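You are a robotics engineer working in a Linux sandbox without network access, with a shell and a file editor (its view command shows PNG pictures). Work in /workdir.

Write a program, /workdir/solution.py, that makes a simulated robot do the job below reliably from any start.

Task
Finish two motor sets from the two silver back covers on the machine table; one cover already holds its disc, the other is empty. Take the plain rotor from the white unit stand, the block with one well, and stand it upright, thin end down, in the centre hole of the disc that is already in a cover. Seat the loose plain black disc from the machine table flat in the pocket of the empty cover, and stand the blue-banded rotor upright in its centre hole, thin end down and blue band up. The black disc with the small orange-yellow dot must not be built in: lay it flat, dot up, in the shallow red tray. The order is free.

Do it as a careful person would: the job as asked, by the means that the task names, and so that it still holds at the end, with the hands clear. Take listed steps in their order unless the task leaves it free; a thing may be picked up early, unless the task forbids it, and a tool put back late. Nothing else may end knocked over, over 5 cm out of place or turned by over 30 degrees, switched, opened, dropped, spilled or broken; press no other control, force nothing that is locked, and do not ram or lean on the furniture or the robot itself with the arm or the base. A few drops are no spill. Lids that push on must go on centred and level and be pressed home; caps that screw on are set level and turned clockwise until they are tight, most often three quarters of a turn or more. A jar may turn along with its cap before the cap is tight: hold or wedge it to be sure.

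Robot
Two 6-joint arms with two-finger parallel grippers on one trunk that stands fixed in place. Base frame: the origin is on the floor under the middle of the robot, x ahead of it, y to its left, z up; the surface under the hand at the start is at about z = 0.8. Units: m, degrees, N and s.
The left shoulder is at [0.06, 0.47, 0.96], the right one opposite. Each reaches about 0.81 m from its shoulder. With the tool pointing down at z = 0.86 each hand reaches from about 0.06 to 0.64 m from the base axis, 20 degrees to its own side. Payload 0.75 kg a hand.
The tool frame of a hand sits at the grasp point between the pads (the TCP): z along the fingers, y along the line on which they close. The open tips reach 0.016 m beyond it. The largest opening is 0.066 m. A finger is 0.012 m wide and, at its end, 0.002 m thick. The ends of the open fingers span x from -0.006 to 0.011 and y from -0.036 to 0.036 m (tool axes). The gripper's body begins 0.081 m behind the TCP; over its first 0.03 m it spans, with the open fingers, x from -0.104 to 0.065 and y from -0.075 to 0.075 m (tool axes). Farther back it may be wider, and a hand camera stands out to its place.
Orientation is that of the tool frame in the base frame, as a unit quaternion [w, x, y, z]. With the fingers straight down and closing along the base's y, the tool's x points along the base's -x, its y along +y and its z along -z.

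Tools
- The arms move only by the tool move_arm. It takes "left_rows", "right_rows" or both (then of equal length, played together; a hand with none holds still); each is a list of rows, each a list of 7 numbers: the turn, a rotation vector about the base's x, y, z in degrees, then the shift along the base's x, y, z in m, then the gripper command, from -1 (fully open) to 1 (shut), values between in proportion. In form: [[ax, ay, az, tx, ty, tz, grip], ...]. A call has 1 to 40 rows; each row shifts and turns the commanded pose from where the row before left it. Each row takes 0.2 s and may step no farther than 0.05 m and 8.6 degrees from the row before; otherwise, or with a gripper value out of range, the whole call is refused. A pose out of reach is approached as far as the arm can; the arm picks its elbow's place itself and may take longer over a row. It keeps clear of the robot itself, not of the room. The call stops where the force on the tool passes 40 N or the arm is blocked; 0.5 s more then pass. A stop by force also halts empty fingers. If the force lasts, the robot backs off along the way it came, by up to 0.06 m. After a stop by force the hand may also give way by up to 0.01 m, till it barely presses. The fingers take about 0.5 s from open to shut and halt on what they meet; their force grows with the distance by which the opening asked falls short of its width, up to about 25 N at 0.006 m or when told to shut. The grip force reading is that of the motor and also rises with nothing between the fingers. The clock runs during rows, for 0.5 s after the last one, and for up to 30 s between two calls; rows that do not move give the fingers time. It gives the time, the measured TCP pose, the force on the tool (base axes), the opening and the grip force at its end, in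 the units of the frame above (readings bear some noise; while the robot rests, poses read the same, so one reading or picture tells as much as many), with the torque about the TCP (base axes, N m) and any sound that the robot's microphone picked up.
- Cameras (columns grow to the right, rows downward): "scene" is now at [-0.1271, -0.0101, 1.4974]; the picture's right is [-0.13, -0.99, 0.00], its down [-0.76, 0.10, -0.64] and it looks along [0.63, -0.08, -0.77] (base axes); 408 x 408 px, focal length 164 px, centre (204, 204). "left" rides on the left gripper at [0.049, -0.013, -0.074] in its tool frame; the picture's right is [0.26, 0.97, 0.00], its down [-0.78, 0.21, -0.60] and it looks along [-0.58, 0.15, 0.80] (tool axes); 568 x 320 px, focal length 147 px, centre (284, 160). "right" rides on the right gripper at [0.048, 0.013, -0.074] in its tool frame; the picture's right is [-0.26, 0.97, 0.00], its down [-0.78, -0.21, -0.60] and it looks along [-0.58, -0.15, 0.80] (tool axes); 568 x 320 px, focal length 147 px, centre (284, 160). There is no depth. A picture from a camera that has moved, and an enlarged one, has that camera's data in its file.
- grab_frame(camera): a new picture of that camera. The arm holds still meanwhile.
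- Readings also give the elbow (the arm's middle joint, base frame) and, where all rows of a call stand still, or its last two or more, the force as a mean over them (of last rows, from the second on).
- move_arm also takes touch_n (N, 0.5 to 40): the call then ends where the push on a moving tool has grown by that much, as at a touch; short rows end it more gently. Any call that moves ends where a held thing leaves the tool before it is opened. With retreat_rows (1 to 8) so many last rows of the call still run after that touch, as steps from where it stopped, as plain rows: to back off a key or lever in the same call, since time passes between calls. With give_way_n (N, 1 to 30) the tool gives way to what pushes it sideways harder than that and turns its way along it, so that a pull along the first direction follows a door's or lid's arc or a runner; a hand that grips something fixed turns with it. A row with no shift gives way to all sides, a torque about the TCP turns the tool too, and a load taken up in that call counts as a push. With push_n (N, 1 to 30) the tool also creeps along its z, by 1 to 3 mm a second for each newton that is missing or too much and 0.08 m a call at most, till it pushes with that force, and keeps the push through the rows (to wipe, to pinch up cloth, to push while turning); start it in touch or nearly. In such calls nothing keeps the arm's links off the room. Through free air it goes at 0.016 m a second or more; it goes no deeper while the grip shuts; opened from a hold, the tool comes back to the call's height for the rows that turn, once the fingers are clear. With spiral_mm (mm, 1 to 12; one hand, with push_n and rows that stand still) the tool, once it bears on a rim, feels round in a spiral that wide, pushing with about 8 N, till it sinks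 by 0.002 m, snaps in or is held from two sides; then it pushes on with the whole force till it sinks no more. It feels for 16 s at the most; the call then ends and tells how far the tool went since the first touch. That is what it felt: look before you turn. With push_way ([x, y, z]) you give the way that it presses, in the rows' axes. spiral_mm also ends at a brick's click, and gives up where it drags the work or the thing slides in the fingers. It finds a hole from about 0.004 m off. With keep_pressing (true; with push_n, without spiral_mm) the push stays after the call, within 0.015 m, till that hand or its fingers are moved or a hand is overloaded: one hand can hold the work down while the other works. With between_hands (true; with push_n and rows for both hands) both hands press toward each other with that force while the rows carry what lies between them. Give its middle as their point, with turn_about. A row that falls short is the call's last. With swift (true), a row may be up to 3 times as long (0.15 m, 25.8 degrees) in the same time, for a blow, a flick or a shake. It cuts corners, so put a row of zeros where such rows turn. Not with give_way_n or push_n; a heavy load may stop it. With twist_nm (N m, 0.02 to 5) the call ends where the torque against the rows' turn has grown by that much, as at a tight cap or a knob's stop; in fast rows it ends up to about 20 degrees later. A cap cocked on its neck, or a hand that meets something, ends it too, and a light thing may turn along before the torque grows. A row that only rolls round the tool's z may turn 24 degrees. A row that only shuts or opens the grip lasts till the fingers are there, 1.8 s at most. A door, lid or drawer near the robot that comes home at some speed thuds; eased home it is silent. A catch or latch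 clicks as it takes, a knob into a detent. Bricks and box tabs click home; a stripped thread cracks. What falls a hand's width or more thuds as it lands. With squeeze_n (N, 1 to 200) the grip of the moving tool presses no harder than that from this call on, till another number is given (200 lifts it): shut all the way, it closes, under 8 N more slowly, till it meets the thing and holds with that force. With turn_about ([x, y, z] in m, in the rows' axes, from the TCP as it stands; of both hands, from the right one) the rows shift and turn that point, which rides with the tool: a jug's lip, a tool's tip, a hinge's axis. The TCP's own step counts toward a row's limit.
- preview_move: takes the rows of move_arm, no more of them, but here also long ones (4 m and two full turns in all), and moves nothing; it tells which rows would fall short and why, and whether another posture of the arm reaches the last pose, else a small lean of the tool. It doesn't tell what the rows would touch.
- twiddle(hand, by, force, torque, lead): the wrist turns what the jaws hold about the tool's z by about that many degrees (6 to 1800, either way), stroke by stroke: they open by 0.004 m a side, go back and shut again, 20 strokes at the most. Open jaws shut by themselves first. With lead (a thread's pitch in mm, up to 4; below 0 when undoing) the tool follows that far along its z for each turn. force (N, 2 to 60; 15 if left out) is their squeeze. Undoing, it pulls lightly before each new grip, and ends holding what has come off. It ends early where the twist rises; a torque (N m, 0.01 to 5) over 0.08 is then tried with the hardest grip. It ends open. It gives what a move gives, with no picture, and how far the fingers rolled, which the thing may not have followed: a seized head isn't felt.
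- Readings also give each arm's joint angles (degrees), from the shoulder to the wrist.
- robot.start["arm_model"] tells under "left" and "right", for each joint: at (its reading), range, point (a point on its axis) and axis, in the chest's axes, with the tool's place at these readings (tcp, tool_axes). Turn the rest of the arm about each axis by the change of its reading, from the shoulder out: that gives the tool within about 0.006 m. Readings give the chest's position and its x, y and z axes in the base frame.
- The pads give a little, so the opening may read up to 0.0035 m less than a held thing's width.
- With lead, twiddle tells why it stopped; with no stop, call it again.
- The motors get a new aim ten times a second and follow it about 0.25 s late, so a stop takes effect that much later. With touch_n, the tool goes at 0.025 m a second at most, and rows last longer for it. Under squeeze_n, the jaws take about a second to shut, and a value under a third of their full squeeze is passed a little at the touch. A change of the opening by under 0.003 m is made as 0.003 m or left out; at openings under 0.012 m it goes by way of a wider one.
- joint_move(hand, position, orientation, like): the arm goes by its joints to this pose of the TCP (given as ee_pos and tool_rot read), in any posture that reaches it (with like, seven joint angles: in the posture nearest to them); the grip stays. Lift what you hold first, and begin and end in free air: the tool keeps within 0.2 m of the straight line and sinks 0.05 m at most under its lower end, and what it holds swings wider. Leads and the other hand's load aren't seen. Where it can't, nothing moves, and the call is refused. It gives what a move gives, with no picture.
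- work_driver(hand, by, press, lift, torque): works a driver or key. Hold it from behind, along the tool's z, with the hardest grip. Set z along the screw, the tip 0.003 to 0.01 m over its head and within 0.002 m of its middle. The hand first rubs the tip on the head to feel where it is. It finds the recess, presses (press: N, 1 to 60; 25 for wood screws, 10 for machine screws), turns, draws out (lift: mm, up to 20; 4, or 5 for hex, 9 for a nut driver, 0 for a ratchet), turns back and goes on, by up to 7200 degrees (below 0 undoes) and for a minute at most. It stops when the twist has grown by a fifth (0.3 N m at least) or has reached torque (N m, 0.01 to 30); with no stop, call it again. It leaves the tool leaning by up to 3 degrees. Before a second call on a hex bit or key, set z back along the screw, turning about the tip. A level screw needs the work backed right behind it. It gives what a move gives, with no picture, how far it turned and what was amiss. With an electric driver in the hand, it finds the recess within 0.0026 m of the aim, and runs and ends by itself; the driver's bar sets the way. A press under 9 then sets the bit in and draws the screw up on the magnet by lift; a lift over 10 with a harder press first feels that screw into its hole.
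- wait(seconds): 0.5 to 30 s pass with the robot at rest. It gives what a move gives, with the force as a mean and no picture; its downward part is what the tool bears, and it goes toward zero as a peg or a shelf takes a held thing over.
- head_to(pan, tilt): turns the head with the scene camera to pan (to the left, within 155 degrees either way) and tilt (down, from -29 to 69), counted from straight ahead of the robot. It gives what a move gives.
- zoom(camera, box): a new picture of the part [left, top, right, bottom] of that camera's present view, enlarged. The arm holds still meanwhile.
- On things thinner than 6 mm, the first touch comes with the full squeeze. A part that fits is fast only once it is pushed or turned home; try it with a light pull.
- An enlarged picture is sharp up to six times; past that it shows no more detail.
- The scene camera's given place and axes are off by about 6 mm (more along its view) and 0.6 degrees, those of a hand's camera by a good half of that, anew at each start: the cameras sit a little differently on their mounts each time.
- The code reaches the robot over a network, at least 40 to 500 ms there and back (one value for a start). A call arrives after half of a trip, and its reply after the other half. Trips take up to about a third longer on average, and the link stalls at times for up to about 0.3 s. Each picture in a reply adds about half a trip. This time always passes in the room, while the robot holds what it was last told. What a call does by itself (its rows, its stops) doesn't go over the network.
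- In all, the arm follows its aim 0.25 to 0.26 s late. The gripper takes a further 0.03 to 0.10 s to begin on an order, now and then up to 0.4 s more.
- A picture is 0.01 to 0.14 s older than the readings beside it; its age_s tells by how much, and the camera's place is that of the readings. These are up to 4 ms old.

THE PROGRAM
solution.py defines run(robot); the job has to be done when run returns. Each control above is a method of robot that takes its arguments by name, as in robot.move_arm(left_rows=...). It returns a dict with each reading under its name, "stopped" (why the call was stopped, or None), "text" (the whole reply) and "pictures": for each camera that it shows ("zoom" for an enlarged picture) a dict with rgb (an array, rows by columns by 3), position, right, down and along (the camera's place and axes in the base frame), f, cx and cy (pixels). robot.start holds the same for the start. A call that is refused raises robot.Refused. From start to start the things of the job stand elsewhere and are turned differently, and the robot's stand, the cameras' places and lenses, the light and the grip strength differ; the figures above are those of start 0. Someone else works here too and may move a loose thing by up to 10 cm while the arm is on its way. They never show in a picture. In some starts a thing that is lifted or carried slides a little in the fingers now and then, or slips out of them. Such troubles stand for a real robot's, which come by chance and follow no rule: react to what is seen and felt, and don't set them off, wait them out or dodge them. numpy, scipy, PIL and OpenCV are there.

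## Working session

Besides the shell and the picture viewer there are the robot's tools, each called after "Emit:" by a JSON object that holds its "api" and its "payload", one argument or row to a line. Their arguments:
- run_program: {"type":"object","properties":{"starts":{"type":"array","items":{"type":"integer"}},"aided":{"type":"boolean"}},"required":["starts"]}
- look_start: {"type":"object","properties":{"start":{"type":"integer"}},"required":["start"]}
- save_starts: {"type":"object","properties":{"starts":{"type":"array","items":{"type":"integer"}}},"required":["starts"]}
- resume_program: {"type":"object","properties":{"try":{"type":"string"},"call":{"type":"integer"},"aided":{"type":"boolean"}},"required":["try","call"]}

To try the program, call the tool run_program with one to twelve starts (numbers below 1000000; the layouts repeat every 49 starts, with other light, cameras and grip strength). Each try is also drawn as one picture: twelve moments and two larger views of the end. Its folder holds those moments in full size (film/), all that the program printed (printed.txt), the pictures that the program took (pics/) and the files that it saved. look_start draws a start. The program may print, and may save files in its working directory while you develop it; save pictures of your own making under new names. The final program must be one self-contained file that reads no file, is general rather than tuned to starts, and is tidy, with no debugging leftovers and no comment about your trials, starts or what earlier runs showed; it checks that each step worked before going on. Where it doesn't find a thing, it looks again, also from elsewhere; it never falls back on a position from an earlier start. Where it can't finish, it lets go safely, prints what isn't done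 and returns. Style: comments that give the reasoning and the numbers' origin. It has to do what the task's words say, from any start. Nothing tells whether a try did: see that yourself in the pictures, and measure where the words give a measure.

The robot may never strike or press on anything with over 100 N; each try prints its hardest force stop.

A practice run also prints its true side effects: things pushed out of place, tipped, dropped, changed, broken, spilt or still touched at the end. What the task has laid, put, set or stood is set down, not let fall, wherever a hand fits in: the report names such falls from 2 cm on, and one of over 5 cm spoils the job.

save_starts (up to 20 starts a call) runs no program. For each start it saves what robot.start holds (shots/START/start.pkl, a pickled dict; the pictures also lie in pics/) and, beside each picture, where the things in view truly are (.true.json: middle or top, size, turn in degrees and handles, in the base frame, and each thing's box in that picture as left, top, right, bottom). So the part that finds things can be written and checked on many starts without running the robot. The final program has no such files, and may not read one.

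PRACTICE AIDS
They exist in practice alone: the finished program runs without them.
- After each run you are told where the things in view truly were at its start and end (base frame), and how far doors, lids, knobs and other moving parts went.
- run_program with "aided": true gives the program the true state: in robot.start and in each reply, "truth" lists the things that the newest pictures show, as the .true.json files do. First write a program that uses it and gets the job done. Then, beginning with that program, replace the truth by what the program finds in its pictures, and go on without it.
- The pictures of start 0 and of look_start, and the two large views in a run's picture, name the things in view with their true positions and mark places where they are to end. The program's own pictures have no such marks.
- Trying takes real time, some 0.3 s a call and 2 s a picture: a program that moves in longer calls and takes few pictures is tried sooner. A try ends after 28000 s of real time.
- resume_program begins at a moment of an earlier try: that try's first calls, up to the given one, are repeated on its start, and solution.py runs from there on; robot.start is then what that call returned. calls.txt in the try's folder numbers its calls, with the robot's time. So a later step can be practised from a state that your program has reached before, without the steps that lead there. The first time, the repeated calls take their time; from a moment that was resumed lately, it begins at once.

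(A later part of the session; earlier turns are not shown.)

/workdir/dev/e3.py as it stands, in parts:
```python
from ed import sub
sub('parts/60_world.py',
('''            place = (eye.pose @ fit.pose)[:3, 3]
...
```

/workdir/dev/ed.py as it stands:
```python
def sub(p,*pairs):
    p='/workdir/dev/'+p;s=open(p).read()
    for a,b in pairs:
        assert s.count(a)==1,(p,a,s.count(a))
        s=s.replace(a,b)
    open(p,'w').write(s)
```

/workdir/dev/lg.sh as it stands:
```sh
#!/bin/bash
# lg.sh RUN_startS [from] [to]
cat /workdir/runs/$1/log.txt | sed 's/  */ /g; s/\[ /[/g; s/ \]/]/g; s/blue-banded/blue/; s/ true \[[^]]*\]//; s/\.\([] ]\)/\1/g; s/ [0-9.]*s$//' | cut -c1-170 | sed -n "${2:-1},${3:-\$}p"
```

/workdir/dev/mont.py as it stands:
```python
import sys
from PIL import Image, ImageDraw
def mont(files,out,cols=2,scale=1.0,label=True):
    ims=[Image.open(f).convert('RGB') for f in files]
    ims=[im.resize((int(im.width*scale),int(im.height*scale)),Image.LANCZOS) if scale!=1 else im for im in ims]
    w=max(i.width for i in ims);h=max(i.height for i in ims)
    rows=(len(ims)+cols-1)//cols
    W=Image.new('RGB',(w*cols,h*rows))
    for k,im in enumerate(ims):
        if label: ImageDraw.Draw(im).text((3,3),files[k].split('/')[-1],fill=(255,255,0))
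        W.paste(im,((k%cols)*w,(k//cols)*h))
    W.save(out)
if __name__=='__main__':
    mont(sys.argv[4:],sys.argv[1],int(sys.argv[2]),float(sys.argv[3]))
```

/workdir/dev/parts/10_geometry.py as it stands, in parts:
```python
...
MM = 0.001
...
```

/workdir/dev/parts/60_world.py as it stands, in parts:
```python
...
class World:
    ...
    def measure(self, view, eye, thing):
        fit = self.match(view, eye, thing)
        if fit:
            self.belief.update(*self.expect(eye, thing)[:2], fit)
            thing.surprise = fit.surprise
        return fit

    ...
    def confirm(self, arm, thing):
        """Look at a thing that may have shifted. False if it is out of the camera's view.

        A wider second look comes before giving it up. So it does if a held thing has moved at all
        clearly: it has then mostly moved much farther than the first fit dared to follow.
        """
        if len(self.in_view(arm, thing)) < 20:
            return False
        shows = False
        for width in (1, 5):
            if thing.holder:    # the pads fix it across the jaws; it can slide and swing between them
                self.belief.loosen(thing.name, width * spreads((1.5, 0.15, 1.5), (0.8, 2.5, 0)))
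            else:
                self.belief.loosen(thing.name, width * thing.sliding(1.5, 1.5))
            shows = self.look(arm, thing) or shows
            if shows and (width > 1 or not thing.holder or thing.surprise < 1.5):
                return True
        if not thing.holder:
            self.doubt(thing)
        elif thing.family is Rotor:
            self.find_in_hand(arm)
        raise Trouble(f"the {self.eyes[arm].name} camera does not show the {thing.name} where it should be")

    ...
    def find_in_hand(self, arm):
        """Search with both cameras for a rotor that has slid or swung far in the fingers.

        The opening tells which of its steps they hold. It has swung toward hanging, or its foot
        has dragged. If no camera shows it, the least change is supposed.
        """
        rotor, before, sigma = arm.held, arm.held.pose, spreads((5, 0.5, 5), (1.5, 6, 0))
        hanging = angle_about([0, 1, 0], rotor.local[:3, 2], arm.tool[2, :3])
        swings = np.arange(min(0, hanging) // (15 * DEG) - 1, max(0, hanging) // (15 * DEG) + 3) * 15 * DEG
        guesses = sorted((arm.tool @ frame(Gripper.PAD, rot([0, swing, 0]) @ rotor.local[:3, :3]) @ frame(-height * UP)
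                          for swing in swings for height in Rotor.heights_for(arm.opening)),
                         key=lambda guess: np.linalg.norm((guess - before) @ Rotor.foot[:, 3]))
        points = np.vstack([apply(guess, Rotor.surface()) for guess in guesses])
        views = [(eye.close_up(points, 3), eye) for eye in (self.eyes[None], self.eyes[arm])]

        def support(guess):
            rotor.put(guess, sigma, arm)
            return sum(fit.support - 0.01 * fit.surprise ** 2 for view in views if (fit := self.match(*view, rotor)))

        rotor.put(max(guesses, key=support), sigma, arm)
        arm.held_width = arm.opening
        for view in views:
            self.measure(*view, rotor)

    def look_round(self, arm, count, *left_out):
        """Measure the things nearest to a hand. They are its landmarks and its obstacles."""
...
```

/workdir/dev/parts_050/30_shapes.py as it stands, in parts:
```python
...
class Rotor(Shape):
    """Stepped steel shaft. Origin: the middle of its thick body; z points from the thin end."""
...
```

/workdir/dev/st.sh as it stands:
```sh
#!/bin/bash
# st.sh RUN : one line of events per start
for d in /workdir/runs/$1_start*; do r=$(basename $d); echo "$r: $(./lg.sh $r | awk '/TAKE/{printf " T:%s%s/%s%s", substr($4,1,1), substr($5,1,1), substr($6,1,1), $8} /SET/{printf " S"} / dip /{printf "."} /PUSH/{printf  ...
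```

```bash
cd /workdir/dev; ./st.sh 052; ./lg.sh 052_start164 | sed -n 14,110p | cut -c1-140 | grep -v 'edge miss'
```

```text
052_start154:  | T:pr/l50 S.. T:pd/r15 S... T:dd/r35 S.. T:br/r60 Sd.. |
052_start155:  | T:pr/l45 S.. T:pd/r5 ! | T:pd/r15 S. T:dd/r15 S ! ! | T:dd/r25 S. T:br/r60 Sd.. |
052_start156:  | T:pr/l45 S.. T:pd/r5 S. T:dd/r35 S. T:br/r55 Sd... |
052_start157:  | T:pr/l45 S.. T:pd/r5 S. T:dd/r25 S ! ! | T:dd/r45 S. T:br/r55 Sd.. |
052_start158:  | T:pr/l45 S.. T:pd/r15 S... T:dd/r35 S. T:br/r60 Sd... |
052_start159:  | T:pr/l45 S.... T:pd/r15 S... PUSH T:dd/r25 S. T:br/r55 ! | T:br/r60 S.. |
052_start160:  | T:pr/l50 S... T:pd/r5 S. T:dd/r35 S. T:br/r55 Sd.. |
052_start161:  | T:pr/l45 S.. T:pd/r5 S. T:dd/r25 S. T:br/r55 ! | T:br/r60 Sd.. |
052_start162:  | T:pr/l45 S.. T:pd/r15 S. T:dd/r25 S ! ! | T:dd/r35 S ! ! | T:dd/r25 S ! ! | T:br/r60 Sd.. T:dd/r35 S. |
052_start163:  | T:pr/l45 S.. T:pd/r5 S. T:dd/r35 S. T:br/r55 Sd ! ! | T:br/r60 S.. |
052_start164:  | T:pr/l50 S INHAND ! S INHAND ! S.. | T:pd/r5 S. T:dd/r35 S.. T:br/r55 Sd.. |
052_start165:  | T:pr/l50 S... T:pd/r15 ! | T:pd/r15 S. T:dd/r35 S. T:br/r65 Sd.... |
 11.7 c20 STOCK done [0, 0, 0, 0]
 11.7 c20 TAKE plain rotor left lean 50
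 50.9 c21 jaws 54 -> 54.0
 56.1 c22 travel left to [458.3 144.5 971.5] miss [-0.3 1.7 -0.4 -0.2 0.3 -0.1] q [26 14.6 102.4 59.3 42.8 -87.7] zero [0 0 0 0 0 0]
 56.1 c22 fingers left True [1 1.7 0.7 0.1 0.2 -0.1]
 56.1 c23 v003 left plain rotor ok f190 sup 0.57 n 76 sur 0.9 err [1.6 1 -0] tilt 0.0/0
 56.1 c24 v004 left stand ok f380 sup 0.98 n 52 sur 2.4 err [1.3 0.5 -0] tilt 0.0/0
 56.1 c25 v005 left empty cover ok f882 sup 0.75 n 80 sur 1.6 err [0.9 -0.5 -0.1] tilt 0.1/0
 60.6 c26 line miss [0.9 -2.1 -0.1 -0.1 -0.3] F [7 -4 1] over -4.0
 60.6 c27 v006 left plain rotor ok f269 sup 0.74 n 92 sur 0.9 err [1.9 -0.8 0] tilt 0.1/0
 66.6 c29 line miss [0.8 1.2 0.2 -0.1 0.1] F [11 -6 0] over -3.4
 66.6 c30 v007 left plain rotor ok f188 sup 0.61 n 71 sur 0.4 err [2 -0.7 0] tilt 0.1/0
 70.4 c32 jaws 0 -> 39.5
 70.4 c33 v008 left plain rotor HELD ok f169 sup 0.65 n 54 sur 2.3 err [2.7 -1.5 -1.1] tilt 3.8/0
 70.4 c34 v009 left plain rotor HELD ok f147 sup 0.68 n 51 sur 0.5 err [3.3 -2.9 -1.9] tilt 5.8/0
 70.4 c34 taken; grip error [-2.4 -0.8 2.7 2.2 -5.6 0]
 70.4 c34 SET plain rotor
 76.0 c35 line miss [-0.9 0.3 -0.6 0.3 0] F [-8 4 -13] over 0.5
 76.0 c36 v010 left plain rotor HELD ok f157 sup 0.62 n 66 sur 3.2 err [1.9 -1.3 -1.1] tilt 0.9/1
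 76.0 c37 v011 left plain rotor HELD ok f147 sup 0.66 n 69 sur 0.6 err [1.3 1.3 0.4] tilt 3.7/1
 79.8 c38 relieved q [33.1 29.5 84.6 55.2 65.4 -79.9] over -0.3 limit 10.7
 84.8 c39 travel left to [415.7 230.7 919.6] miss [-0.2 -0.8 1.7 -0.2 -0.1 -0] q [16.2 13.2 113.4 55.6 55.4 -108.7] zero [-1.3 0.3 -0.2 2.4 
 84.8 c40 v012 left plain rotor HELD ok f147 sup 0.60 n 64 sur 1.1 err [0.7 -0.4 1.3] tilt 2.0/3
 84.8 c41 v013 left filled cover ok f454 sup 0.92 n 34 sur 0.7 err [0.9 -1.5 0] tilt 0.1/0
 84.8 c41 v014 left built-in disc ok f454 sup 1.00 n 33 sur 1.9 err [0.7 -0.9 0.5] tilt 0.1/0
 84.8 c42 v015 left dotted disc ok f350 sup 1.00 n 16 sur 0.5 err [0.7 -0.8 -0.2] tilt 0.0/0
 84.8 c42 v016 left plain rotor HELD ok f350 sup 0.77 n 51 sur 1.0 err [0.9 0 0.7] tilt 1.7/3
 84.8 c43 v017 left empty cover FAIL f882 None err [1.2 -1.1 -0.1] tilt 0.0/0
 84.8 c44 v018 left blue rotor FAIL f883 sup 0.09 n 17 sur 2.2 err [0.6 -0.6 0] tilt 90.0/90
 89.6 c45 line miss [0 0.1 1 -0.3 0.1] F [4 -1 -11] over -2.7
 89.6 c46 v019 left plain rotor HELD FAIL f151 sup 0.47 n 50 sur 0.6 err [1 0.4 0.2] tilt 0.3/1
 89.6 c47 v020 left plain rotor HELD FAIL f147 sup 0.47 n 50 sur 0.1 err [1 0.3 0.2] tilt 0.3/1
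 89.6 c49 v021 scene plain rotor HELD ok f1259 sup 0.78 n 78 sur 0.7 err [1.1 -0.2 -0.1] tilt 1.1/1
 89.6 c49 v022 left plain rotor HELD FAIL f147 sup 0.47 n 50 sur 0.8 err [1.1 -0.2 -0.1] tilt 1.1/1
 89.6 c49 INHAND plain rotor local [5.3 0 7] err [1.1 -0.2 -0.1] tilt 1.1/1
 89.6 c49 PRINT the left camera does not show the plain rotor where it should be
 101.2 c50 line miss [0.2 -0.5 -0.1 0.1 -0.4] F [4 0 -8] over -2.8
 101.2 c50 SET plain rotor
 101.2 c51 v023 left plain rotor HELD ok f154 sup 0.53 n 57 sur 0.3 err [0.4 -0.4 0.4] tilt 0.8/1
 101.2 c51 relieved q [15.6 13.6 114.3 58.5 55.5 -111.9] over -2.8 limit 10.7
 103.5 c52 travel left to [415.6 231.1 920.3] miss [-1.8 -0.3 -1.3 -0 0.3 -0] q [15.2 13.7 114.8 59.2 56.2 -112.5] zero [-1.3 0.3 -0.2 2.3 0
 103.5 c53 v024 left plain rotor HELD ok f152 sup 0.54 n 57 sur 0.9 err [0.2 -0.3 0.5] tilt 1.7/1
 103.5 c54 v025 left filled cover ok f526 sup 0.97 n 34 sur 0.4 err [1 -1.3 0] tilt 0.1/0
 103.5 c54 v026 left built-in disc ok f526 sup 1.00 n 29 sur 1.2 err [0.9 -0.9 0.5] tilt 0.1/0
 103.5 c55 v027 left dotted disc ok f345 sup 1.00 n 104 sur 1.7 err [0.7 -1.2 -0.2] tilt 0.1/0
 103.5 c55 v028 left plain rotor HELD ok f345 sup 0.79 n 53 sur 1.3 err [0.7 0 0.5] tilt 1.9/1
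 103.5 c56 v029 left stand ok f705 sup 1.00 n 23 sur 2.4 err [2.1 -1.1 0] tilt 0.1/0
 107.8 c57 line miss [-0.1 -0.4 0.3 0 -0] F [6 0 -10] over -2.7
 107.8 c58 v030 left plain rotor HELD FAIL f151 sup 0.47 n 50 sur 0.2 err [0.8 -0 0.6] tilt 0.1/2
 107.8 c59 v031 left plain rotor HELD FAIL f147 sup 0.46 n 50 sur 0.3 err [0.8 -0 0.7] tilt 0.1/2
 107.8 c61 v032 scene plain rotor HELD ok f1259 sup 0.84 n 82 sur 0.9 err [0.9 -0.9 0.2] tilt 2.0/2
 107.8 c61 v033 left plain rotor HELD FAIL f147 sup 0.47 n 50 sur 0.5 err [0.9 -0.9 0.2] tilt 2.0/2
 107.8 c61 INHAND plain rotor local [4.8 0.1 7.4] err [0.9 -0.9 0.2] tilt 2.0/2
 107.8 c61 PRINT the left camera does not show the plain rotor where it should be
 119.2 c62 line miss [0.3 0.4 1 -0 0.1] F [8 -1 -10] over -2.7
 119.2 c62 SET plain rotor
 119.2 c63 v034 left plain rotor HELD ok f156 sup 0.56 n 61 sur 0.5 err [0.5 -0.7 0.4] tilt 2.7/2
 119.2 c63 relieved q [15.9 13.5 113.8 57.1 55.4 -110.4] over -2.7 limit 10.7
 121.5 c64 travel left to [415.8 232.5 920.5] miss [-0.4 -0.5 -0.4 0 -0.1 0.1] q [14.7 14 114.7 60.3 56.9 -114.1] zero [-1.3 0.3 -0.2 2.3 0.
 121.5 c65 v035 left plain rotor HELD ok f155 sup 0.55 n 60 sur 1.3 err [0.9 -1 -0.4] tilt 0.6/1
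 121.5 c66 v036 left filled cover ok f558 sup 1.00 n 35 sur 0.5 err [1 -0.6 0.1] tilt 0.1/0
 121.5 c66 v037 left built-in disc ok f558 sup 1.00 n 25 sur 0.9 err [1 -0.3 0.6] tilt 0.1/0
 121.5 c67 v038 left dotted disc ok f350 sup 1.00 n 104 sur 1.3 err [1 -1.3 -0.3] tilt 0.1/0
 121.5 c67 v039 left plain rotor HELD ok f350 sup 0.81 n 54 sur 1.0 err [0.9 -0.7 -0.4] tilt 1.1/1
 121.5 c68 v040 left stand ok f714 sup 1.00 n 26 sur 1.9 err [2.3 -1.1 -0] tilt 0.2/0
 125.8 c69 line miss [-0.5 -0.3 0.8 -0.2 0.1] F [6 0 -9] over -2.7
 125.8 c70 v041 left plain rotor HELD ok f154 sup 0.50 n 55 sur 0.7 err [0.6 -0.5 0.5] tilt 0.4/0
 125.8 c71 v042 left filled cover ok f474 sup 0.85 n 35 sur 0.5 err [0.4 -0.2 0.1] tilt 0.1/0
 125.8 c71 v043 left built-in disc ok f474 sup 1.00 n 30 sur 1.0 err [0.5 0 0.7] tilt 0.1/0
 125.8 c72 v044 scene filled cover ok f1259 sup 0.75 n 44 sur 2.2 err [0.9 -0.8 0.1] tilt 0.1/0
 125.8 c72 v045 scene built-in disc ok f1259 sup 0.94 n 29 sur 1.4 err [0.8 -0.7 0.6] tilt 0.1/0
 125.8 c72 v046 scene plain rotor HELD ok f1259 sup 0.73 n 73 sur 0.8 err [0.7 -0.3 0.7] tilt 0.1/0
 135.7 c77 dip miss [-1.1 1.3 -0.3 -0.2 0.1] F [-5 2 -10]
 147.2 c84 dip miss [-1.7 0 1 -0.8 0.8] F [2 -1 -11]
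 149.6 c85 line miss [0.3 -1.1 3.3 -0.5 0.3] F [-3 0 -7] over -2.5
 151.2 c86 jaws 54 -> 54.6
 154.8 c87 line miss [0.3 0.5 -0.6 -0.2 0.1] F [2 0 -2] over -5.4
 154.8 c88 v047 left filled cover ok f202 sup 0.87 n 40 sur 0.8 err [0.8 -1.3 0.1] tilt 0.1/0
 154.8 c88 v048 left built-in disc ok f202 sup 1.00 n 20 sur 0.8 err [0.8 -0 0.6] tilt 0.1/0
 154.8 c88 v049 left plain rotor ok f202 sup 0.63 n 83 sur 2.7 err [0.4 -0.3 0.6] tilt 0.5/0
 154.8 c89 v050 left plain rotor ok f283 sup 0.62 n 82 sur 0.9 err [0.5 -0.4 0.6] tilt 0.5/0
 154.8 c89 fingers right True [-0.5 1.1 6.6 0 -0.1 0.2]
 162.7 c90 travel left to [330 440 1040] miss [0.3 0.9 -0.3 0.4 0.4 -0.1] q [7.7 -16.4 111.2 -2.6 85 8] zero [-1.3 0.4 -0.3 2.2 0.6 -1.8]
 162.7 c90 fingers left True [1.1 1.5 0.7 -0 0.1 -0.1]
 162.7 c106 v051 scene stand ok f1259 sup 0.80 n 77 sur 1.0 err [1.9 -1 0] tilt 0.1/0
```

```bash
cd /workdir/dev && cat ../runs/052_start161/log.txt | grep -E 'tray|TAKE|SET|PRINT|jaws| dip ' | sed 's/  */ /g' | cut -c1-150 | sed -n 8,50p
```

```text
 107.1 c49 jaws 54 -> 53.7
 118.5 c53 TAKE plain disc right lean 5
 120.0 c54 jaws 66 -> 65.9
 138.9 c66 jaws 0 -> 59.1
 138.9 c67 SET plain disc
 154.6 c78 dip miss [-0.4 0.3 1.3 -0.6 0.9] F [ 2 2 -2]
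 156.2 c79 jaws 66 -> 65.9
 159.3 c83 TAKE dotted disc right lean 25
 163.2 c84 jaws 66 -> 65.9
 190.6 c100 jaws 0 -> 58.6
 190.6 c101 SET dotted disc
 209.2 c107 v058 right tray ok f209 sup 1.00 n 41 sur 3.1 err [-6. -0.3 0.2] tilt 0.1/0 true [0.689, -0.277, 0.815] 0.1s
 212.2 c109 v060 right tray ok f156 sup 1.00 n 38 sur 0.6 err [-6.7 -0.5 0.2] tilt 0.1/0 true [0.689, -0.277, 0.815] 0.1s
 214.2 c110 dip miss [-1.5 -0.4 1.1 -0.3 0.8] F [-6 -2 -3]
 215.7 c111 jaws 66 -> 65.9
 219.1 c113 TAKE blue-banded rotor right lean 55
 221.9 c114 jaws 54 -> 54.0
 226.7 c117 PRINT the right camera does not show the blue-banded rotor where it should be
 235.1 c127 v066 scene tray ok f1134 sup 0.86 n 67 sur 4.6 err [-7.2 -0.1 0.3] tilt 0.2/0 true [0.698, -0.278, 0.815] 0.1s
 235.1 c127 TAKE blue-banded rotor right lean 60
 255.0 c128 jaws 54 -> 54.0
 275.2 c137 jaws 0 -> 39.4
 275.2 c138 SET blue-banded rotor
 301.2 c154 dip miss [-1.9 -1.2 -0.7 -0.7 0.4] F [ 0 -1 -10]
 307.2 c158 dip miss [-1.1 -0.1 1.2 -0.4 0.1] F [ 2 0 -9]
 311.1 c160 jaws 54 -> 54.3
 322.4 c173 v098 scene tray ok f1134 sup 0.90 n 70 sur 1.1 err [-7.1 -0.8 0.4] tilt 0.3/0 true [0.698, -0.278, 0.815] 0.1s
```

```bash
cd /workdir/dev && cat ../runs/052_start161/log.txt | sed 's/  */ /g' | awk '$1>205 && $1<258' | cut -c1-175; python3 mont.py /tmp/m.png 2 1 ../runs/052_start164/v019.png ../runs/052_start164/v030.png ../runs/052_start161/v060.png ../runs/052_start161/v061.png
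```

```text
 209.2 c105 travel right to [ 683.9 -276.8 868. ] miss [-0.7 -0.4 -1.9 -0.5 0.2 -0.2] q [ 16.6 52.3 47.4 4.3 54.2 -17.7] zero [-1.1 -0.3 0.5 2.7 1.3 0.4]
 209.2 c106 v057 right dotted disc HELD ok f492 sup 0.98 n 90 sur 0.2 err [-3.7 -1.2 3.1] tilt 0.3/0 true [0.69, -0.274, 0.85] 0.1s
 209.2 c107 v058 right tray ok f209 sup 1.00 n 41 sur 3.1 err [-6. -0.3 0.2] tilt 0.1/0 true [0.689, -0.277, 0.815] 0.1s
 209.2 c107 v059 right dotted disc HELD ok f209 sup 0.96 n 86 sur 0.4 err [-4.5 -0.1 -0. ] tilt 0.7/0 true [0.69, -0.274, 0.85] 0.0s
 212.2 c108 line miss [-1. -0.1 -3.6 -0.1 0.3] F [14 7 -3] over -0.7
 212.2 c109 v060 right tray ok f156 sup 1.00 n 38 sur 0.6 err [-6.7 -0.5 0.2] tilt 0.1/0 true [0.689, -0.277, 0.815] 0.1s
 212.2 c109 v061 right dotted disc HELD ok f156 sup 1.00 n 88 sur 0.5 err [-5. -0.2 0.4] tilt 0.3/0 true [0.687, -0.277, 0.816] 0.0s
 214.2 c110 dip miss [-1.5 -0.4 1.1 -0.3 0.8] F [-6 -2 -3]
 215.7 c111 jaws 66 -> 65.9
 219.1 c112 line miss [-0.7 -0.6 -1.2 -0.2 -0.1] F [17 5 -1] over -1.7
 219.1 c113 v062 right dotted disc ok f385 sup 0.99 n 103 sur 1.1 err [-5.3 0.4 0.5] tilt 0.8/0 true [0.686, -0.278, 0.81] 0.1s
 219.1 c113 TAKE blue-banded rotor right lean 55
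 221.9 c114 jaws 54 -> 54.0
 226.7 c115 travel right to [ 442.5 -250. 914.5] miss [-1.4 -1.1 4.9 -0.2 -0.1 0. ] q [ 24.8 42.8 57.9 11.9 109.4 24.8] zero [-1. -0.3 0.6 2.6 1.5 0.9]
 226.7 c115 fingers right True [ 1.1 2.8 -0.3 -0. 0. 0.1]
 226.7 c116 v063 right blue-banded rotor FAIL f326 None err [-79.2 41.9 0. ] tilt 90.0/90 true [0.528, -0.292, 0.82] 0.1s
 226.7 c117 v064 right blue-banded rotor FAIL f241 sup 0.13 n 24 sur 2.8 err [-79.2 41.9 0. ] tilt 90.0/90 true [0.528, -0.292, 0.82] 0.3s
 226.7 c117 PRINT the right camera does not show the blue-banded rotor where it should be
 235.1 c118 travel right to [ 330. -440. 1040.] miss [ 0.7 0.3 -2. -0.1 0.2 0. ] q [ 7.4 -15.8 110.6 -2.6 83.6 5.5] zero [-1. -0.3 0.6 2.6 1.5 0.9]
 235.1 c118 fingers right True [ 1.1 2.8 -0.3 -0. 0. 0.1]
 235.1 c118 fingers left True [ 0.1 -1.1 3.3 0. 0. 0.1]
 235.1 c127 v065 scene stand ok f1134 sup 0.71 n 68 sur 1.0 err [-2.9 2. -0. ] tilt 0.1/0 true [0.477, 0.065, 0.834] 0.2s
 235.1 c127 v066 scene tray ok f1134 sup 0.86 n 67 sur 4.6 err [-7.2 -0.1 0.3] tilt 0.2/0 true [0.698, -0.278, 0.815] 0.1s
 235.1 c127 v067 scene filled cover ok f1134 sup 0.88 n 52 sur 0.6 err [-2.6 2.3 0.2] tilt 0.2/0 true [0.415, 0.23, 0.812] 0.0s
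 235.1 c127 v068 scene empty cover ok f1134 sup 0.74 n 53 sur 0.5 err [-5.4 2. -0.1] tilt 0.1/0 true [0.445, -0.162, 0.812] 0.0s
 235.1 c127 v069 scene dotted disc ok f1134 sup 1.00 n 104 sur 3.5 err [-7.1 1. -0.1] tilt 0.8/0 true [0.689, -0.278, 0.81] 0.0s
 235.1 c127 v070 scene plain rotor ok f1134 sup 0.82 n 88 sur 1.9 err [-2.5 2.1 0.5] tilt 0.2/0 true [0.415, 0.229, 0.88] 0.0s
 235.1 c127 find blue-banded rotor BlueRotor err [-7.6 1.6 0. ] tilt 90.0/90 true [0.528, -0.292, 0.82]
 235.1 c127 STOCK done [1, 1, 1, 0]
 235.1 c127 TAKE blue-banded rotor right lean 60
 255.0 c128 jaws 54 -> 54.0
```

View /tmp/m.png

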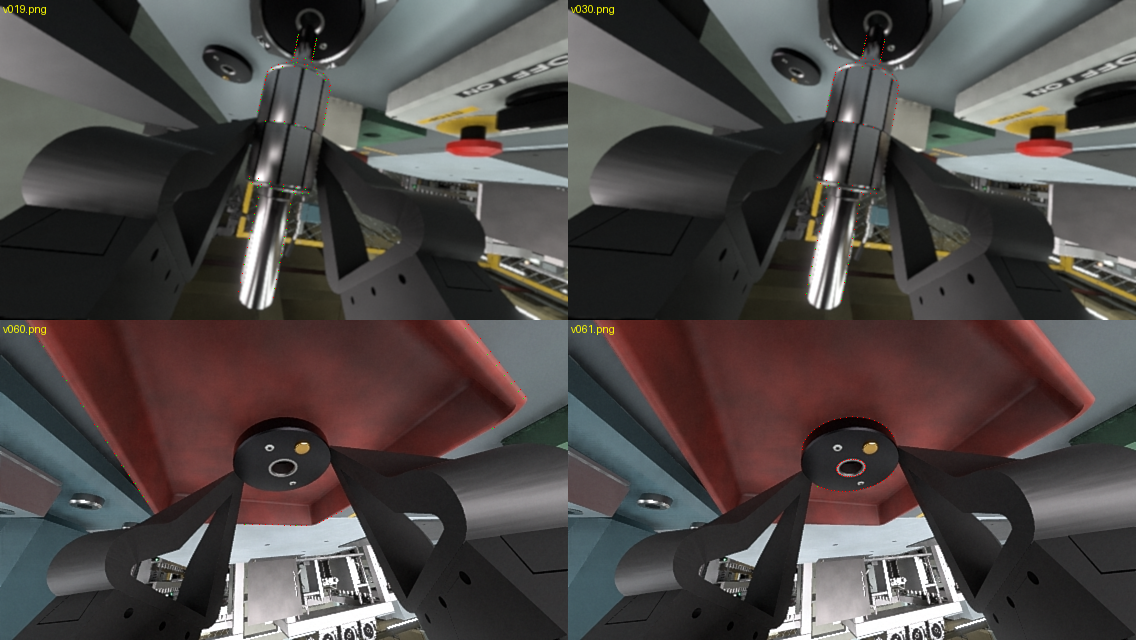

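```bash
cd /workdir/dev && python3 - <<'E'
from ed import sub
sub('parts/60_world.py',
("""        elif thing.family is Rotor:
            self.find_in_hand(arm)
        raise""", """        elif thing.family is Rotor and self.find_in_hand(arm):
            return True
        raise"""),
("""        has dragged. If no camera shows it, the least change is supposed.
""", """        has dragged. If no camera shows it, the least change is supposed. True if it turns out
        not to have moved: over a black disc its thin end may just be too dark for the hand's camera.
"""),
("""        for view in views:
            self.measure(*view, rotor)

    def look_round""", """        shows = any([self.measure(*view, rotor) for view in views])
        return shows and np.linalg.norm((rotor.pose - before) @ Rotor.foot[:, 3]) < 3 * MM

    def look_round"""))
E
grep -n "find_in_hand" hooks.py x_*.py parts/*.py; cat x_slide.py; ./build.sh
```

```text
hooks.py:93:_wrap(World, 'find_in_hand', lambda s, r, a: 'INHAND %s local %s %s' % (a.held.name, a.held.local[:3, 3] / MM, _err(a.held)))
parts/60_world.py:298:        elif thing.family is Rotor and self.find_in_hand(arm):
parts/60_world.py:310:    def find_in_hand(self, arm):
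parts/80_job.py:105:            self.world.find_in_hand(arm)
# provoke slides of the rotors
_done = set()
def _drop(arm):
    rows = [[0]*6 + [float(1 - 43 / 33)]] + [[0]*6 + [1.0]] * 4
    arm.note(arm.robot.move_arm(**{arm.side + '_rows': rows})); _log('DROPPED', arm.opening)
_lift = Job.lift
def _l(self, arm):
    if arm.held is self.world.plain_rotor and 'p' not in _done:
        _done.add('p'); arm.line(arm.held.local, shifted(arm.held.pose, (42 + 30 * (int(arm.robot.start['left_ee_pos'][0] * 1e4) % 2)) * MM * UP), 4 * MM); _drop(arm)
    _lift(self, arm)
Job.lift = _l
_bo = Job.bring_over
def _b(self, arm, berth):
    g = _bo(self, arm, berth)
    if arm.held is self.world.blue_rotor and 'b' not in _done:
        _done.add('b'); arm.shift(np.array([-0.05, -0.04, 0.0])); _drop(arm); arm.shift(np.array([0.012, 0.012, 0.0]), free=False)
    return g
Job.bring_over = _b
```

Emit:
{"api": "run_program", "payload": {
  "starts": [164,166,167,168,169,170,171,172,173,174,175,176],
  "aided": true
}}

```text
start 164: the program ran to its end; ended at 325 s after 196 calls; force stops 0; side effects: none; picture: runs/053_start164/film.png
truly, at the start (base frame, m): rotor middle [0.477, 0.065, 0.912], turned -90.0 degrees; inertia disc bore top [0.415, 0.23, 0.798], turned -102.0 degrees; inertia disc middle [0.315, -0.169, 0.804], turned -174.0 degrees; back cover pocket top [0.466, -0.154, 0.813], turned 106.0 degrees; blue banded rotor middle [0.455, -0.253, 0.82], turned -90.0 degrees; inertia disc bore top [0.315, -0.169, 0.785], turned 9.0 degrees; test disc middle [0.339, 0.125, 0.806], turned -109.0 degrees; red reject tray top [0.709, -0.255, 0.803], turned 159.0 degrees; back cover middle [0.466, -0.154, 0.812], turned 108.0 degrees; top drawer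 middle [0.436, 0.626, 0.637], slid to 0.0 (shut 0.0, open 0.34); bench scale middle [0.41, -0.45, 0.809], turned -90.0 degrees; white unit stand middle [0.477, 0.065, 0.834], turned -90.0 degrees; bench scale tare button middle [0.324, -0.505, 0.819], slid to -0.0 (shut 0.0, open 0.002); arbor press ram middle [0.66, -0.45, 1.123], slid to 0.0 (shut 0.0, open 0.039)
truly, at the end (base frame, m): rotor middle [0.414, 0.229, 0.88], turned -107.0 degrees; inertia disc bore top [0.414, 0.229, 0.798], turned -102.0 degrees; inertia disc middle [0.466, -0.153, 0.817], turned 170.0 degrees; back cover pocket top [0.466, -0.154, 0.813], turned 106.0 degrees; blue banded rotor middle [0.467, -0.153, 0.88], turned 82.0 degrees; inertia disc bore top [0.466, -0.153, 0.798], turned -7.0 degrees; test disc middle [0.686, -0.247, 0.81], turned -169.0 degrees; red reject tray top [0.709, -0.255, 0.803], turned 159.0 degrees; bench scale tare button middle [0.324, -0.505, 0.819], slid to -0.0 (shut 0.0, open 0.002); bench scale middle [0.41, -0.45, 0.809], turned -90.0 degrees; gauge measure button middle [0.345, -0.668, 0.842], slid to -0.0 (shut 0.0, open 0.004); inertia disc middle [0.414, 0.229, 0.817], turned -90.0 degrees; back cover middle [0.414, 0.23, 0.812], turned -90.0 degrees; gauge probe middle [0.4, -0.744, 0.955], slid to -0.0 (shut 0.0, open 0.06); arbor press ram middle [0.66, -0.45, 1.123], slid to 0.0 (shut 0.0, open 0.039); press power switch middle [0.576, 0.25, 0.844], turned to 90.0 degrees (shut 0.0, open 90.0)
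truly, parts that move: top drawer slides from 0 (shut) to 340 (open) mm: 0 at the start, 0 to 0 on the way, 0 at the end; bench scale tare button slides from 0 (shut) to 2 (open) mm: -0 at the start, -0 to -0 on the way, -0 at the end; arbor press ram slides from 0 (shut) to 39 (open) mm: 0 at the start, 0 to 0 on the way, 0 at the end; gauge measure button slides from 0 (shut) to 4 (open) mm: -0 at the start, -0 to -0 on the way, -0 at the end; gauge probe slides from 0 (shut) to 60 (open) mm: -0 at the start, -0 to -0 on the way, -0 at the end; arbor press lever turns from 0 (shut) to 90 (open) degrees: -0 at the start, -0 to -0 on the way, -0 at the end; press power switch turns from 0 (shut) to 90 (open) degrees: 90 at the start, 90 to 90 on the way, 90 at the end; index button slides from 0 (shut) to 4 (open) mm: -0 at the start, -0 to -0 on the way, -0 at the end
the right arm stopped: stopped in row 6 (right hand): the held thing left the tool; the commanded pose is now the measured one
the dotted disc is not in the fingers, which read 0 mm

start 166: the program ran to its end; ended at 247 s after 167 calls; force stops 0; side effects: none; picture: runs/053_start166/film.png
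truly, at the start (base frame, m): rotor middle [0.477, 0.115, 0.912], turned -90.0 degrees; inertia disc bore top [0.415, 0.28, 0.798], turned -102.0 degrees; inertia disc middle [0.318, -0.086, 0.804], turned 130.0 degrees; back cover pocket top [0.453, -0.107, 0.813], turned -97.0 degrees; blue banded rotor middle [0.455, -0.203, 0.82], turned -90.0 degrees; inertia disc bore top [0.318, -0.086, 0.785], turned -47.0 degrees; test disc middle [0.428, -0.018, 0.806], turned 81.0 degrees; red reject tray top [0.646, -0.223, 0.803], turned 82.0 degrees; back cover middle [0.453, -0.107, 0.812], turned -95.0 degrees; bench scale middle [0.41, -0.4, 0.809], turned -90.0 degrees; bench scale tare button middle [0.324, -0.455, 0.819], slid to -0.0 (shut 0.0, open 0.002); top drawer middle [0.436, 0.676, 0.637], slid to 0.0 (shut 0.0, open 0.34); arbor press ram middle [0.66, -0.4, 1.123], slid to 0.0 (shut 0.0, open 0.039); white unit stand middle [0.477, 0.115, 0.834], turned -90.0 degrees
truly, at the end (base frame, m): rotor middle [0.416, 0.279, 0.88], turned -101.0 degrees; inertia disc bore top [0.416, 0.281, 0.798], turned -102.0 degrees; inertia disc middle [0.453, -0.107, 0.817], turned 146.0 degrees; back cover pocket top [0.453, -0.107, 0.813], turned -97.0 degrees; blue banded rotor middle [0.454, -0.107, 0.88], turned 82.0 degrees; inertia disc bore top [0.453, -0.107, 0.798], turned -31.0 degrees; test disc middle [0.622, -0.219, 0.81], turned 4.0 degrees; red reject tray top [0.646, -0.223, 0.803], turned 82.0 degrees; bench scale tare button middle [0.324, -0.455, 0.819], slid to -0.0 (shut 0.0, open 0.002); bench scale middle [0.41, -0.4, 0.809], turned -90.0 degrees; gauge measure button middle [0.345, -0.618, 0.842], slid to -0.0 (shut 0.0, open 0.004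); gauge probe middle [0.4, -0.694, 0.955], slid to -0.0 (shut 0.0, open 0.06); inertia disc middle [0.416, 0.281, 0.817], turned -90.0 degrees; back cover middle [0.415, 0.28, 0.812], turned -90.0 degrees; arbor press ram middle [0.66, -0.4, 1.123], slid to 0.0 (shut 0.0, open 0.039); arbor press lever middle [0.666, -0.445, 1.228], turned to -0.0 degrees (shut 0.0, open 90.0)
truly, parts that move: bench scale tare button slides from 0 (shut) to 2 (open) mm: -0 at the start, -0 to -0 on the way, -0 at the end; top drawer slides from 0 (shut) to 340 (open) mm: 0 at the start, 0 to 0 on the way, 0 at the end; arbor press ram slides from 0 (shut) to 39 (open) mm: 0 at the start, 0 to 0 on the way, 0 at the end; gauge measure button slides from 0 (shut) to 4 (open) mm: -0 at the start, -0 to -0 on the way, -0 at the end; gauge probe slides from 0 (shut) to 60 (open) mm: -0 at the start, -0 to -0 on the way, -0 at the end; arbor press lever turns from 0 (shut) to 90 (open) degrees: -0 at the start, -0 to -0 on the way, -0 at the end; gauge air valve turns from 0 (shut) to 90 (open) degrees: 0 at the start, 0 to 0 on the way, 0 at the end; back button slides from 0 (shut) to 4 (open) mm: -0 at the start, -0 to -0 on the way, -0 at the end
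the right camera does not show the plain disc where it should be

start 167: the program ran to its end; ended at 308 s after 188 calls; force stops 0; side effects: none; picture: runs/053_start167/film.png
truly, at the start (base frame, m): rotor middle [0.477, 0.065, 0.912], turned -90.0 degrees; inertia disc bore top [0.415, 0.23, 0.798], turned -102.0 degrees; inertia disc middle [0.315, -0.074, 0.804], turned 95.0 degrees; back cover pocket top [0.477, -0.085, 0.813], turned -16.0 degrees; blue banded rotor middle [0.455, -0.252, 0.82], turned -90.0 degrees; inertia disc bore top [0.315, -0.074, 0.785], turned -82.0 degrees; test disc middle [0.361, 0.119, 0.806], turned -10.0 degrees; red reject tray top [0.701, -0.228, 0.803], turned 139.0 degrees; back cover middle [0.477, -0.085, 0.812], turned -14.0 degrees; white unit stand middle [0.477, 0.065, 0.834], turned -90.0 degrees; bench scale middle [0.41, -0.45, 0.809], turned -90.0 degrees; green rack middle [0.595, 0.01, 0.811], turned -90.0 degrees; bench scale tare button middle [0.324, -0.505, 0.819], slid to -0.0 (shut 0.0, open 0.002); top drawer middle [0.436, 0.626, 0.637], slid to 0.0 (shut 0.0, open 0.34); red reject tray middle [0.701, -0.228, 0.815], turned 139.0 degrees
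truly, at the end (base frame, m): rotor middle [0.415, 0.229, 0.88], turned 167.0 degrees; inertia disc bore top [0.415, 0.23, 0.798], turned -101.0 degrees; inertia disc middle [0.477, -0.084, 0.817], turned 119.0 degrees; back cover pocket top [0.477, -0.084, 0.813], turned -16.0 degrees; blue banded rotor middle [0.478, -0.084, 0.88], turned 70.0 degrees; inertia disc bore top [0.477, -0.084, 0.798], turned -58.0 degrees; test disc middle [0.698, -0.228, 0.81], turned -28.0 degrees; red reject tray top [0.701, -0.228, 0.803], turned 139.0 degrees; bench scale tare button middle [0.324, -0.505, 0.819], slid to -0.0 (shut 0.0, open 0.002); bench scale middle [0.41, -0.45, 0.809], turned -90.0 degrees; gauge measure button middle [0.345, -0.668, 0.842], slid to -0.0 (shut 0.0, open 0.004); inertia disc middle [0.415, 0.23, 0.817], turned -89.0 degrees; back cover middle [0.415, 0.23, 0.812], turned -90.0 degrees; gauge probe middle [0.4, -0.744, 0.955], slid to -0.0 (shut 0.0, open 0.06); arbor press ram middle [0.66, -0.45, 1.123], slid to 0.0 (shut 0.0, open 0.039); press power switch middle [0.576, 0.25, 0.844], turned to 90.0 degrees (shut 0.0, open 90.0)
truly, parts that move: bench scale tare button slides from 0 (shut) to 2 (open) mm: -0 at the start, -0 to -0 on the way, -0 at the end; top drawer slides from 0 (shut) to 340 (open) mm: 0 at the start, 0 to 0 on the way, 0 at the end; gauge measure button slides from 0 (shut) to 4 (open) mm: -0 at the start, -0 to -0 on the way, -0 at the end; gauge probe slides from 0 (shut) to 60 (open) mm: -0 at the start, -0 to -0 on the way, -0 at the end; arbor press ram slides from 0 (shut) to 39 (open) mm: 0 at the start, 0 to 0 on the way, 0 at the end; arbor press lever turns from 0 (shut) to 90 (open) degrees: -0 at the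 start, -0 to -0 on the way, -0 at the end; gauge air valve turns from 0 (shut) to 90 (open) degrees: 0 at the start, 0 to 0 on the way, 0 at the end; press power switch turns from 0 (shut) to 90 (open) degrees: 90 at the start, 90 to 90 on the way, 90 at the end
the right arm stopped: stopped in row 8 (right hand): the held thing left the tool; the commanded pose is now the measured one
the plain disc is not in the fingers, which read 0 mm

start 168: the program ran to its end; ended at 263 s after 169 calls; force stops 0; side effects: none; picture: runs/053_start168/film.png
truly, at the start (base frame, m): rotor middle [0.477, 0.015, 0.912], turned -90.0 degrees; inertia disc bore top [0.415, 0.18, 0.798], turned -102.0 degrees; inertia disc middle [0.32, -0.13, 0.804], turned 166.0 degrees; back cover pocket top [0.471, -0.17, 0.813], turned 134.0 degrees; blue banded rotor middle [0.455, -0.303, 0.82], turned -90.0 degrees; inertia disc bore top [0.32, -0.13, 0.785], turned -11.0 degrees; test disc middle [0.299, 0.077, 0.806], turned -110.0 degrees; red reject tray top [0.654, -0.297, 0.803], turned 76.0 degrees; white unit stand middle [0.477, 0.015, 0.834], turned -90.0 degrees; inertia disc middle [0.415, 0.18, 0.817], turned -90.0 degrees; back cover middle [0.415, 0.18, 0.812], turned -90.0 degrees; back cover middle [0.471, -0.17, 0.812], turned 136.0 degrees; red emergency stop middle [0.615, 0.145, 0.858], slid to 0.0 (shut 0.0, open 0.008); press power switch middle [0.576, 0.2, 0.844], turned to 90.0 degrees (shut 0.0, open 90.0); green rack middle [0.595, -0.04, 0.811], turned -90.0 degrees; bench scale middle [0.41, -0.5, 0.809], turned -90.0 degrees
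truly, at the end (base frame, m): rotor middle [0.416, 0.18, 0.88], turned -173.0 degrees; inertia disc bore top [0.415, 0.18, 0.798], turned -102.0 degrees; inertia disc middle [0.473, -0.169, 0.817], turned 153.0 degrees; back cover pocket top [0.473, -0.17, 0.813], turned 134.0 degrees; blue banded rotor middle [0.474, -0.169, 0.88], turned 82.0 degrees; inertia disc bore top [0.473, -0.169, 0.798], turned -24.0 degrees; test disc middle [0.652, -0.297, 0.81], turned -164.0 degrees; red reject tray top [0.654, -0.297, 0.803], turned 76.0 degrees; bench scale middle [0.41, -0.5, 0.809], turned -90.0 degrees; bench scale tare button middle [0.324, -0.555, 0.819], slid to -0.0 (shut 0.0, open 0.002); arbor press ram middle [0.66, -0.5, 1.123], slid to 0.0 (shut 0.0, open 0.039); gauge measure button middle [0.345, -0.718, 0.842], slid to -0.0 (shut 0.0, open 0.004); inertia disc middle [0.415, 0.18, 0.817], turned -90.0 degrees; back cover middle [0.415, 0.18, 0.812], turned -90.0 degrees; gauge probe middle [0.4, -0.794, 0.955], slid to -0.0 (shut 0.0, open 0.06); back cover middle [0.473, -0.17, 0.812], turned 136.0 degrees
truly, parts that move: red emergency stop slides from 0 (shut) to 8 (open) mm: 0 at the start, 0 to 0 on the way, 0 at the end; press power switch turns from 0 (shut) to 90 (open) degrees: 90 at the start, 90 to 90 on the way, 90 at the end; bench scale tare button slides from 0 (shut) to 2 (open) mm: -0 at the start, -0 to -0 on the way, -0 at the end; gauge measure button slides from 0 (shut) to 4 (open) mm: -0 at the start, -0 to -0 on the way, -0 at the end; arbor press ram slides from 0 (shut) to 39 (open) mm: 0 at the start, 0 to 0 on the way, 0 at the end; gauge probe slides from 0 (shut) to 60 (open) mm: -0 at the start, -0 to -0 on the way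, -0 at the end; index button slides from 0 (shut) to 4 (open) mm: -0 at the start, -0 to -0 on the way, -0 at the end; back button slides from 0 (shut) to 4 (open) mm: -0 at the start, -0 to -0 on the way, -0 at the end
the right camera does not show the plain disc where it should be

start 169: the program ran to its end; ended at 298 s after 198 calls; force stops 0; side effects: none; picture: runs/053_start169/film.png
truly, at the start (base frame, m): rotor middle [0.527, 0.065, 0.912], turned -90.0 degrees; inertia disc bore top [0.465, 0.23, 0.798], turned -102.0 degrees; inertia disc middle [0.366, -0.19, 0.804], turned -171.0 degrees; back cover pocket top [0.505, -0.141, 0.813], turned 81.0 degrees; blue banded rotor middle [0.505, -0.253, 0.82], turned -90.0 degrees; inertia disc bore top [0.366, -0.19, 0.785], turned 12.0 degrees; test disc middle [0.375, -0.034, 0.806], turned 27.0 degrees; red reject tray top [0.733, -0.23, 0.803], turned 61.0 degrees; back cover middle [0.505, -0.141, 0.812], turned 83.0 degrees; bench scale middle [0.46, -0.45, 0.809], turned -90.0 degrees; bench scale tare button middle [0.374, -0.505, 0.819], slid to -0.0 (shut 0.0, open 0.002); top drawer middle [0.486, 0.626, 0.637], slid to 0.0 (shut 0.0, open 0.34); arbor press ram middle [0.71, -0.45, 1.123], slid to 0.0 (shut 0.0, open 0.039); white unit stand middle [0.527, 0.065, 0.834], turned -90.0 degrees; red reject tray middle [0.733, -0.23, 0.815], turned 61.0 degrees; gauge measure button middle [0.395, -0.668, 0.842], slid to -0.0 (shut 0.0, open 0.004)
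truly, at the end (base frame, m): rotor middle [0.466, 0.23, 0.88], turned -108.0 degrees; inertia disc bore top [0.465, 0.23, 0.798], turned -102.0 degrees; inertia disc middle [0.508, -0.139, 0.817], turned -173.0 degrees; back cover pocket top [0.507, -0.14, 0.813], turned 80.0 degrees; blue banded rotor middle [0.507, -0.139, 0.88], turned 69.0 degrees; inertia disc bore top [0.508, -0.139, 0.798], turned 10.0 degrees; test disc middle [0.7, -0.241, 0.81], turned 20.0 degrees; red reject tray top [0.732, -0.232, 0.803], turned 61.0 degrees; bench scale tare button middle [0.374, -0.505, 0.819], slid to -0.0 (shut 0.0, open 0.002); bench scale middle [0.46, -0.45, 0.809], turned -90.0 degrees; gauge measure button middle [0.395, -0.668, 0.842], slid to -0.0 (shut 0.0, open 0.004); inertia disc middle [0.465, 0.23, 0.817], turned -90.0 degrees; back cover middle [0.465, 0.23, 0.812], turned -90.0 degrees; arbor press ram middle [0.71, -0.45, 1.123], slid to 0.0 (shut 0.0, open 0.039); press power switch middle [0.626, 0.25, 0.844], turned to 90.0 degrees (shut 0.0, open 90.0); back cover middle [0.507, -0.14, 0.812], turned 82.0 degrees
truly, parts that move: bench scale tare button slides from 0 (shut) to 2 (open) mm: -0 at the start, -0 to -0 on the way, -0 at the end; top drawer slides from 0 (shut) to 340 (open) mm: 0 at the start, 0 to 0 on the way, 0 at the end; arbor press ram slides from 0 (shut) to 39 (open) mm: 0 at the start, 0 to 0 on the way, 0 at the end; gauge measure button slides from 0 (shut) to 4 (open) mm: -0 at the start, -0 to -0 on the way, -0 at the end; gauge probe slides from 0 (shut) to 60 (open) mm: -0 at the start, -0 to -0 on the way, -0 at the end; arbor press lever turns from 0 (shut) to 90 (open) degrees: -0 at the start, -0 to -0 on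 the way, -0 at the end; press power switch turns from 0 (shut) to 90 (open) degrees: 90 at the start, 90 to 90 on the way, 90 at the end; index button slides from 0 (shut) to 4 (open) mm: -0 at the start, -0 to -0 on the way, -0 at the end
the right camera does not show the plain disc where it should be

start 170: the program ran to its end; ended at 295 s after 154 calls; force stops 0; side effects: none; picture: runs/053_start170/film.png
truly, at the start (base frame, m): rotor middle [0.477, 0.115, 0.912], turned -90.0 degrees; inertia disc bore top [0.415, 0.28, 0.798], turned -102.0 degrees; inertia disc middle [0.336, -0.114, 0.804], turned -107.0 degrees; back cover pocket top [0.448, -0.009, 0.813], turned 141.0 degrees; blue banded rotor middle [0.455, -0.202, 0.82], turned -90.0 degrees; inertia disc bore top [0.336, -0.114, 0.785], turned 76.0 degrees; test disc middle [0.309, -0.023, 0.806], turned -133.0 degrees; red reject tray top [0.703, -0.223, 0.803], turned -13.0 degrees; back cover middle [0.448, -0.009, 0.812], turned 143.0 degrees; bench scale middle [0.41, -0.4, 0.809], turned -90.0 degrees; bench scale tare button middle [0.324, -0.455, 0.819], slid to -0.0 (shut 0.0, open 0.002); arbor press ram middle [0.66, -0.4, 1.123], slid to 0.0 (shut 0.0, open 0.039); press button middle [0.572, 0.4, 0.839], slid to -0.0 (shut 0.0, open 0.004); top drawer middle [0.436, 0.676, 0.637], slid to 0.0 (shut 0.0, open 0.34); white unit stand middle [0.477, 0.115, 0.834], turned -90.0 degrees
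truly, at the end (base frame, m): rotor middle [0.415, 0.279, 0.88], turned -107.0 degrees; inertia disc bore top [0.415, 0.279, 0.798], turned -102.0 degrees; inertia disc middle [0.446, -0.007, 0.817], turned -134.0 degrees; back cover pocket top [0.445, -0.008, 0.813], turned 142.0 degrees; blue banded rotor middle [0.446, -0.007, 0.88], turned 82.0 degrees; inertia disc bore top [0.446, -0.007, 0.798], turned 49.0 degrees; test disc middle [0.677, -0.218, 0.81], turned -105.0 degrees; red reject tray top [0.703, -0.223, 0.803], turned -13.0 degrees; bench scale tare button middle [0.324, -0.455, 0.819], slid to -0.0 (shut 0.0, open 0.002); bench scale middle [0.41, -0.4, 0.809], turned -90.0 degrees; gauge measure button middle [0.345, -0.618, 0.842], slid to -0.0 (shut 0.0, open 0.004); gauge probe middle [0.4, -0.694, 0.955], slid to -0.0 (shut 0.0, open 0.06); inertia disc middle [0.415, 0.279, 0.817], turned -90.0 degrees; back cover middle [0.415, 0.28, 0.812], turned -90.0 degrees; press power switch middle [0.576, 0.3, 0.844], turned to 90.0 degrees (shut 0.0, open 90.0); arbor press ram middle [0.66, -0.4, 1.123], slid to 0.0 (shut 0.0, open 0.039)
truly, parts that move: bench scale tare button slides from 0 (shut) to 2 (open) mm: -0 at the start, -0 to -0 on the way, -0 at the end; arbor press ram slides from 0 (shut) to 39 (open) mm: 0 at the start, 0 to 0 on the way, 0 at the end; press button slides from 0 (shut) to 4 (open) mm: -0 at the start, -0 to -0 on the way, -0 at the end; top drawer slides from 0 (shut) to 340 (open) mm: 0 at the start, 0 to 0 on the way, 0 at the end; gauge measure button slides from 0 (shut) to 4 (open) mm: -0 at the start, -0 to -0 on the way, -0 at the end; gauge probe slides from 0 (shut) to 60 (open) mm: -0 at the start,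 -0 to -0 on the way, -0 at the end; arbor press lever turns from 0 (shut) to 90 (open) degrees: -0 at the start, -0 to -0 on the way, -0 at the end; gauge air valve turns from 0 (shut) to 90 (open) degrees: 0 at the start, 0 to 0 on the way, 0 at the end

start 171: the program ran to its end; ended at 286 s after 154 calls; force stops 0; side effects: none; picture: runs/053_start171/film.png
truly, at the start (base frame, m): rotor middle [0.477, 0.065, 0.912], turned -90.0 degrees; inertia disc bore top [0.415, 0.23, 0.798], turned -102.0 degrees; inertia disc middle [0.372, -0.163, 0.804], turned 57.0 degrees; back cover pocket top [0.484, -0.176, 0.813], turned -93.0 degrees; blue banded rotor middle [0.455, -0.252, 0.82], turned -90.0 degrees; inertia disc bore top [0.372, -0.163, 0.785], turned -120.0 degrees; test disc middle [0.318, 0.074, 0.806], turned -28.0 degrees; red reject tray top [0.718, -0.242, 0.803], turned 31.0 degrees; back cover middle [0.484, -0.176, 0.812], turned -91.0 degrees; white unit stand middle [0.477, 0.065, 0.834], turned -90.0 degrees; bench scale middle [0.41, -0.45, 0.809], turned -90.0 degrees; top drawer middle [0.436, 0.626, 0.637], slid to 0.0 (shut 0.0, open 0.34); bench scale tare button middle [0.324, -0.505, 0.819], slid to -0.0 (shut 0.0, open 0.002); green rack middle [0.595, 0.01, 0.811], turned -90.0 degrees; arbor press ram middle [0.66, -0.45, 1.123], slid to 0.0 (shut 0.0, open 0.039)
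truly, at the end (base frame, m): rotor middle [0.416, 0.229, 0.88], turned 177.0 degrees; inertia disc bore top [0.415, 0.23, 0.798], turned -102.0 degrees; inertia disc middle [0.486, -0.175, 0.817], turned 40.0 degrees; back cover pocket top [0.485, -0.175, 0.813], turned -93.0 degrees; blue banded rotor middle [0.486, -0.175, 0.88], turned 71.0 degrees; inertia disc bore top [0.486, -0.175, 0.798], turned -137.0 degrees; test disc middle [0.698, -0.252, 0.81], turned -30.0 degrees; red reject tray top [0.718, -0.242, 0.803], turned 30.0 degrees; bench scale tare button middle [0.324, -0.505, 0.819], slid to -0.0 (shut 0.0, open 0.002); bench scale middle [0.41, -0.45, 0.809], turned -90.0 degrees; gauge measure button middle [0.345, -0.668, 0.842], slid to -0.0 (shut 0.0, open 0.004); inertia disc middle [0.415, 0.23, 0.817], turned -90.0 degrees; gauge probe middle [0.4, -0.744, 0.955], slid to -0.0 (shut 0.0, open 0.06); back cover middle [0.415, 0.23, 0.812], turned -90.0 degrees; arbor press ram middle [0.66, -0.45, 1.123], slid to 0.0 (shut 0.0, open 0.039); press power switch middle [0.576, 0.25, 0.844], turned to 90.0 degrees (shut 0.0, open 90.0)
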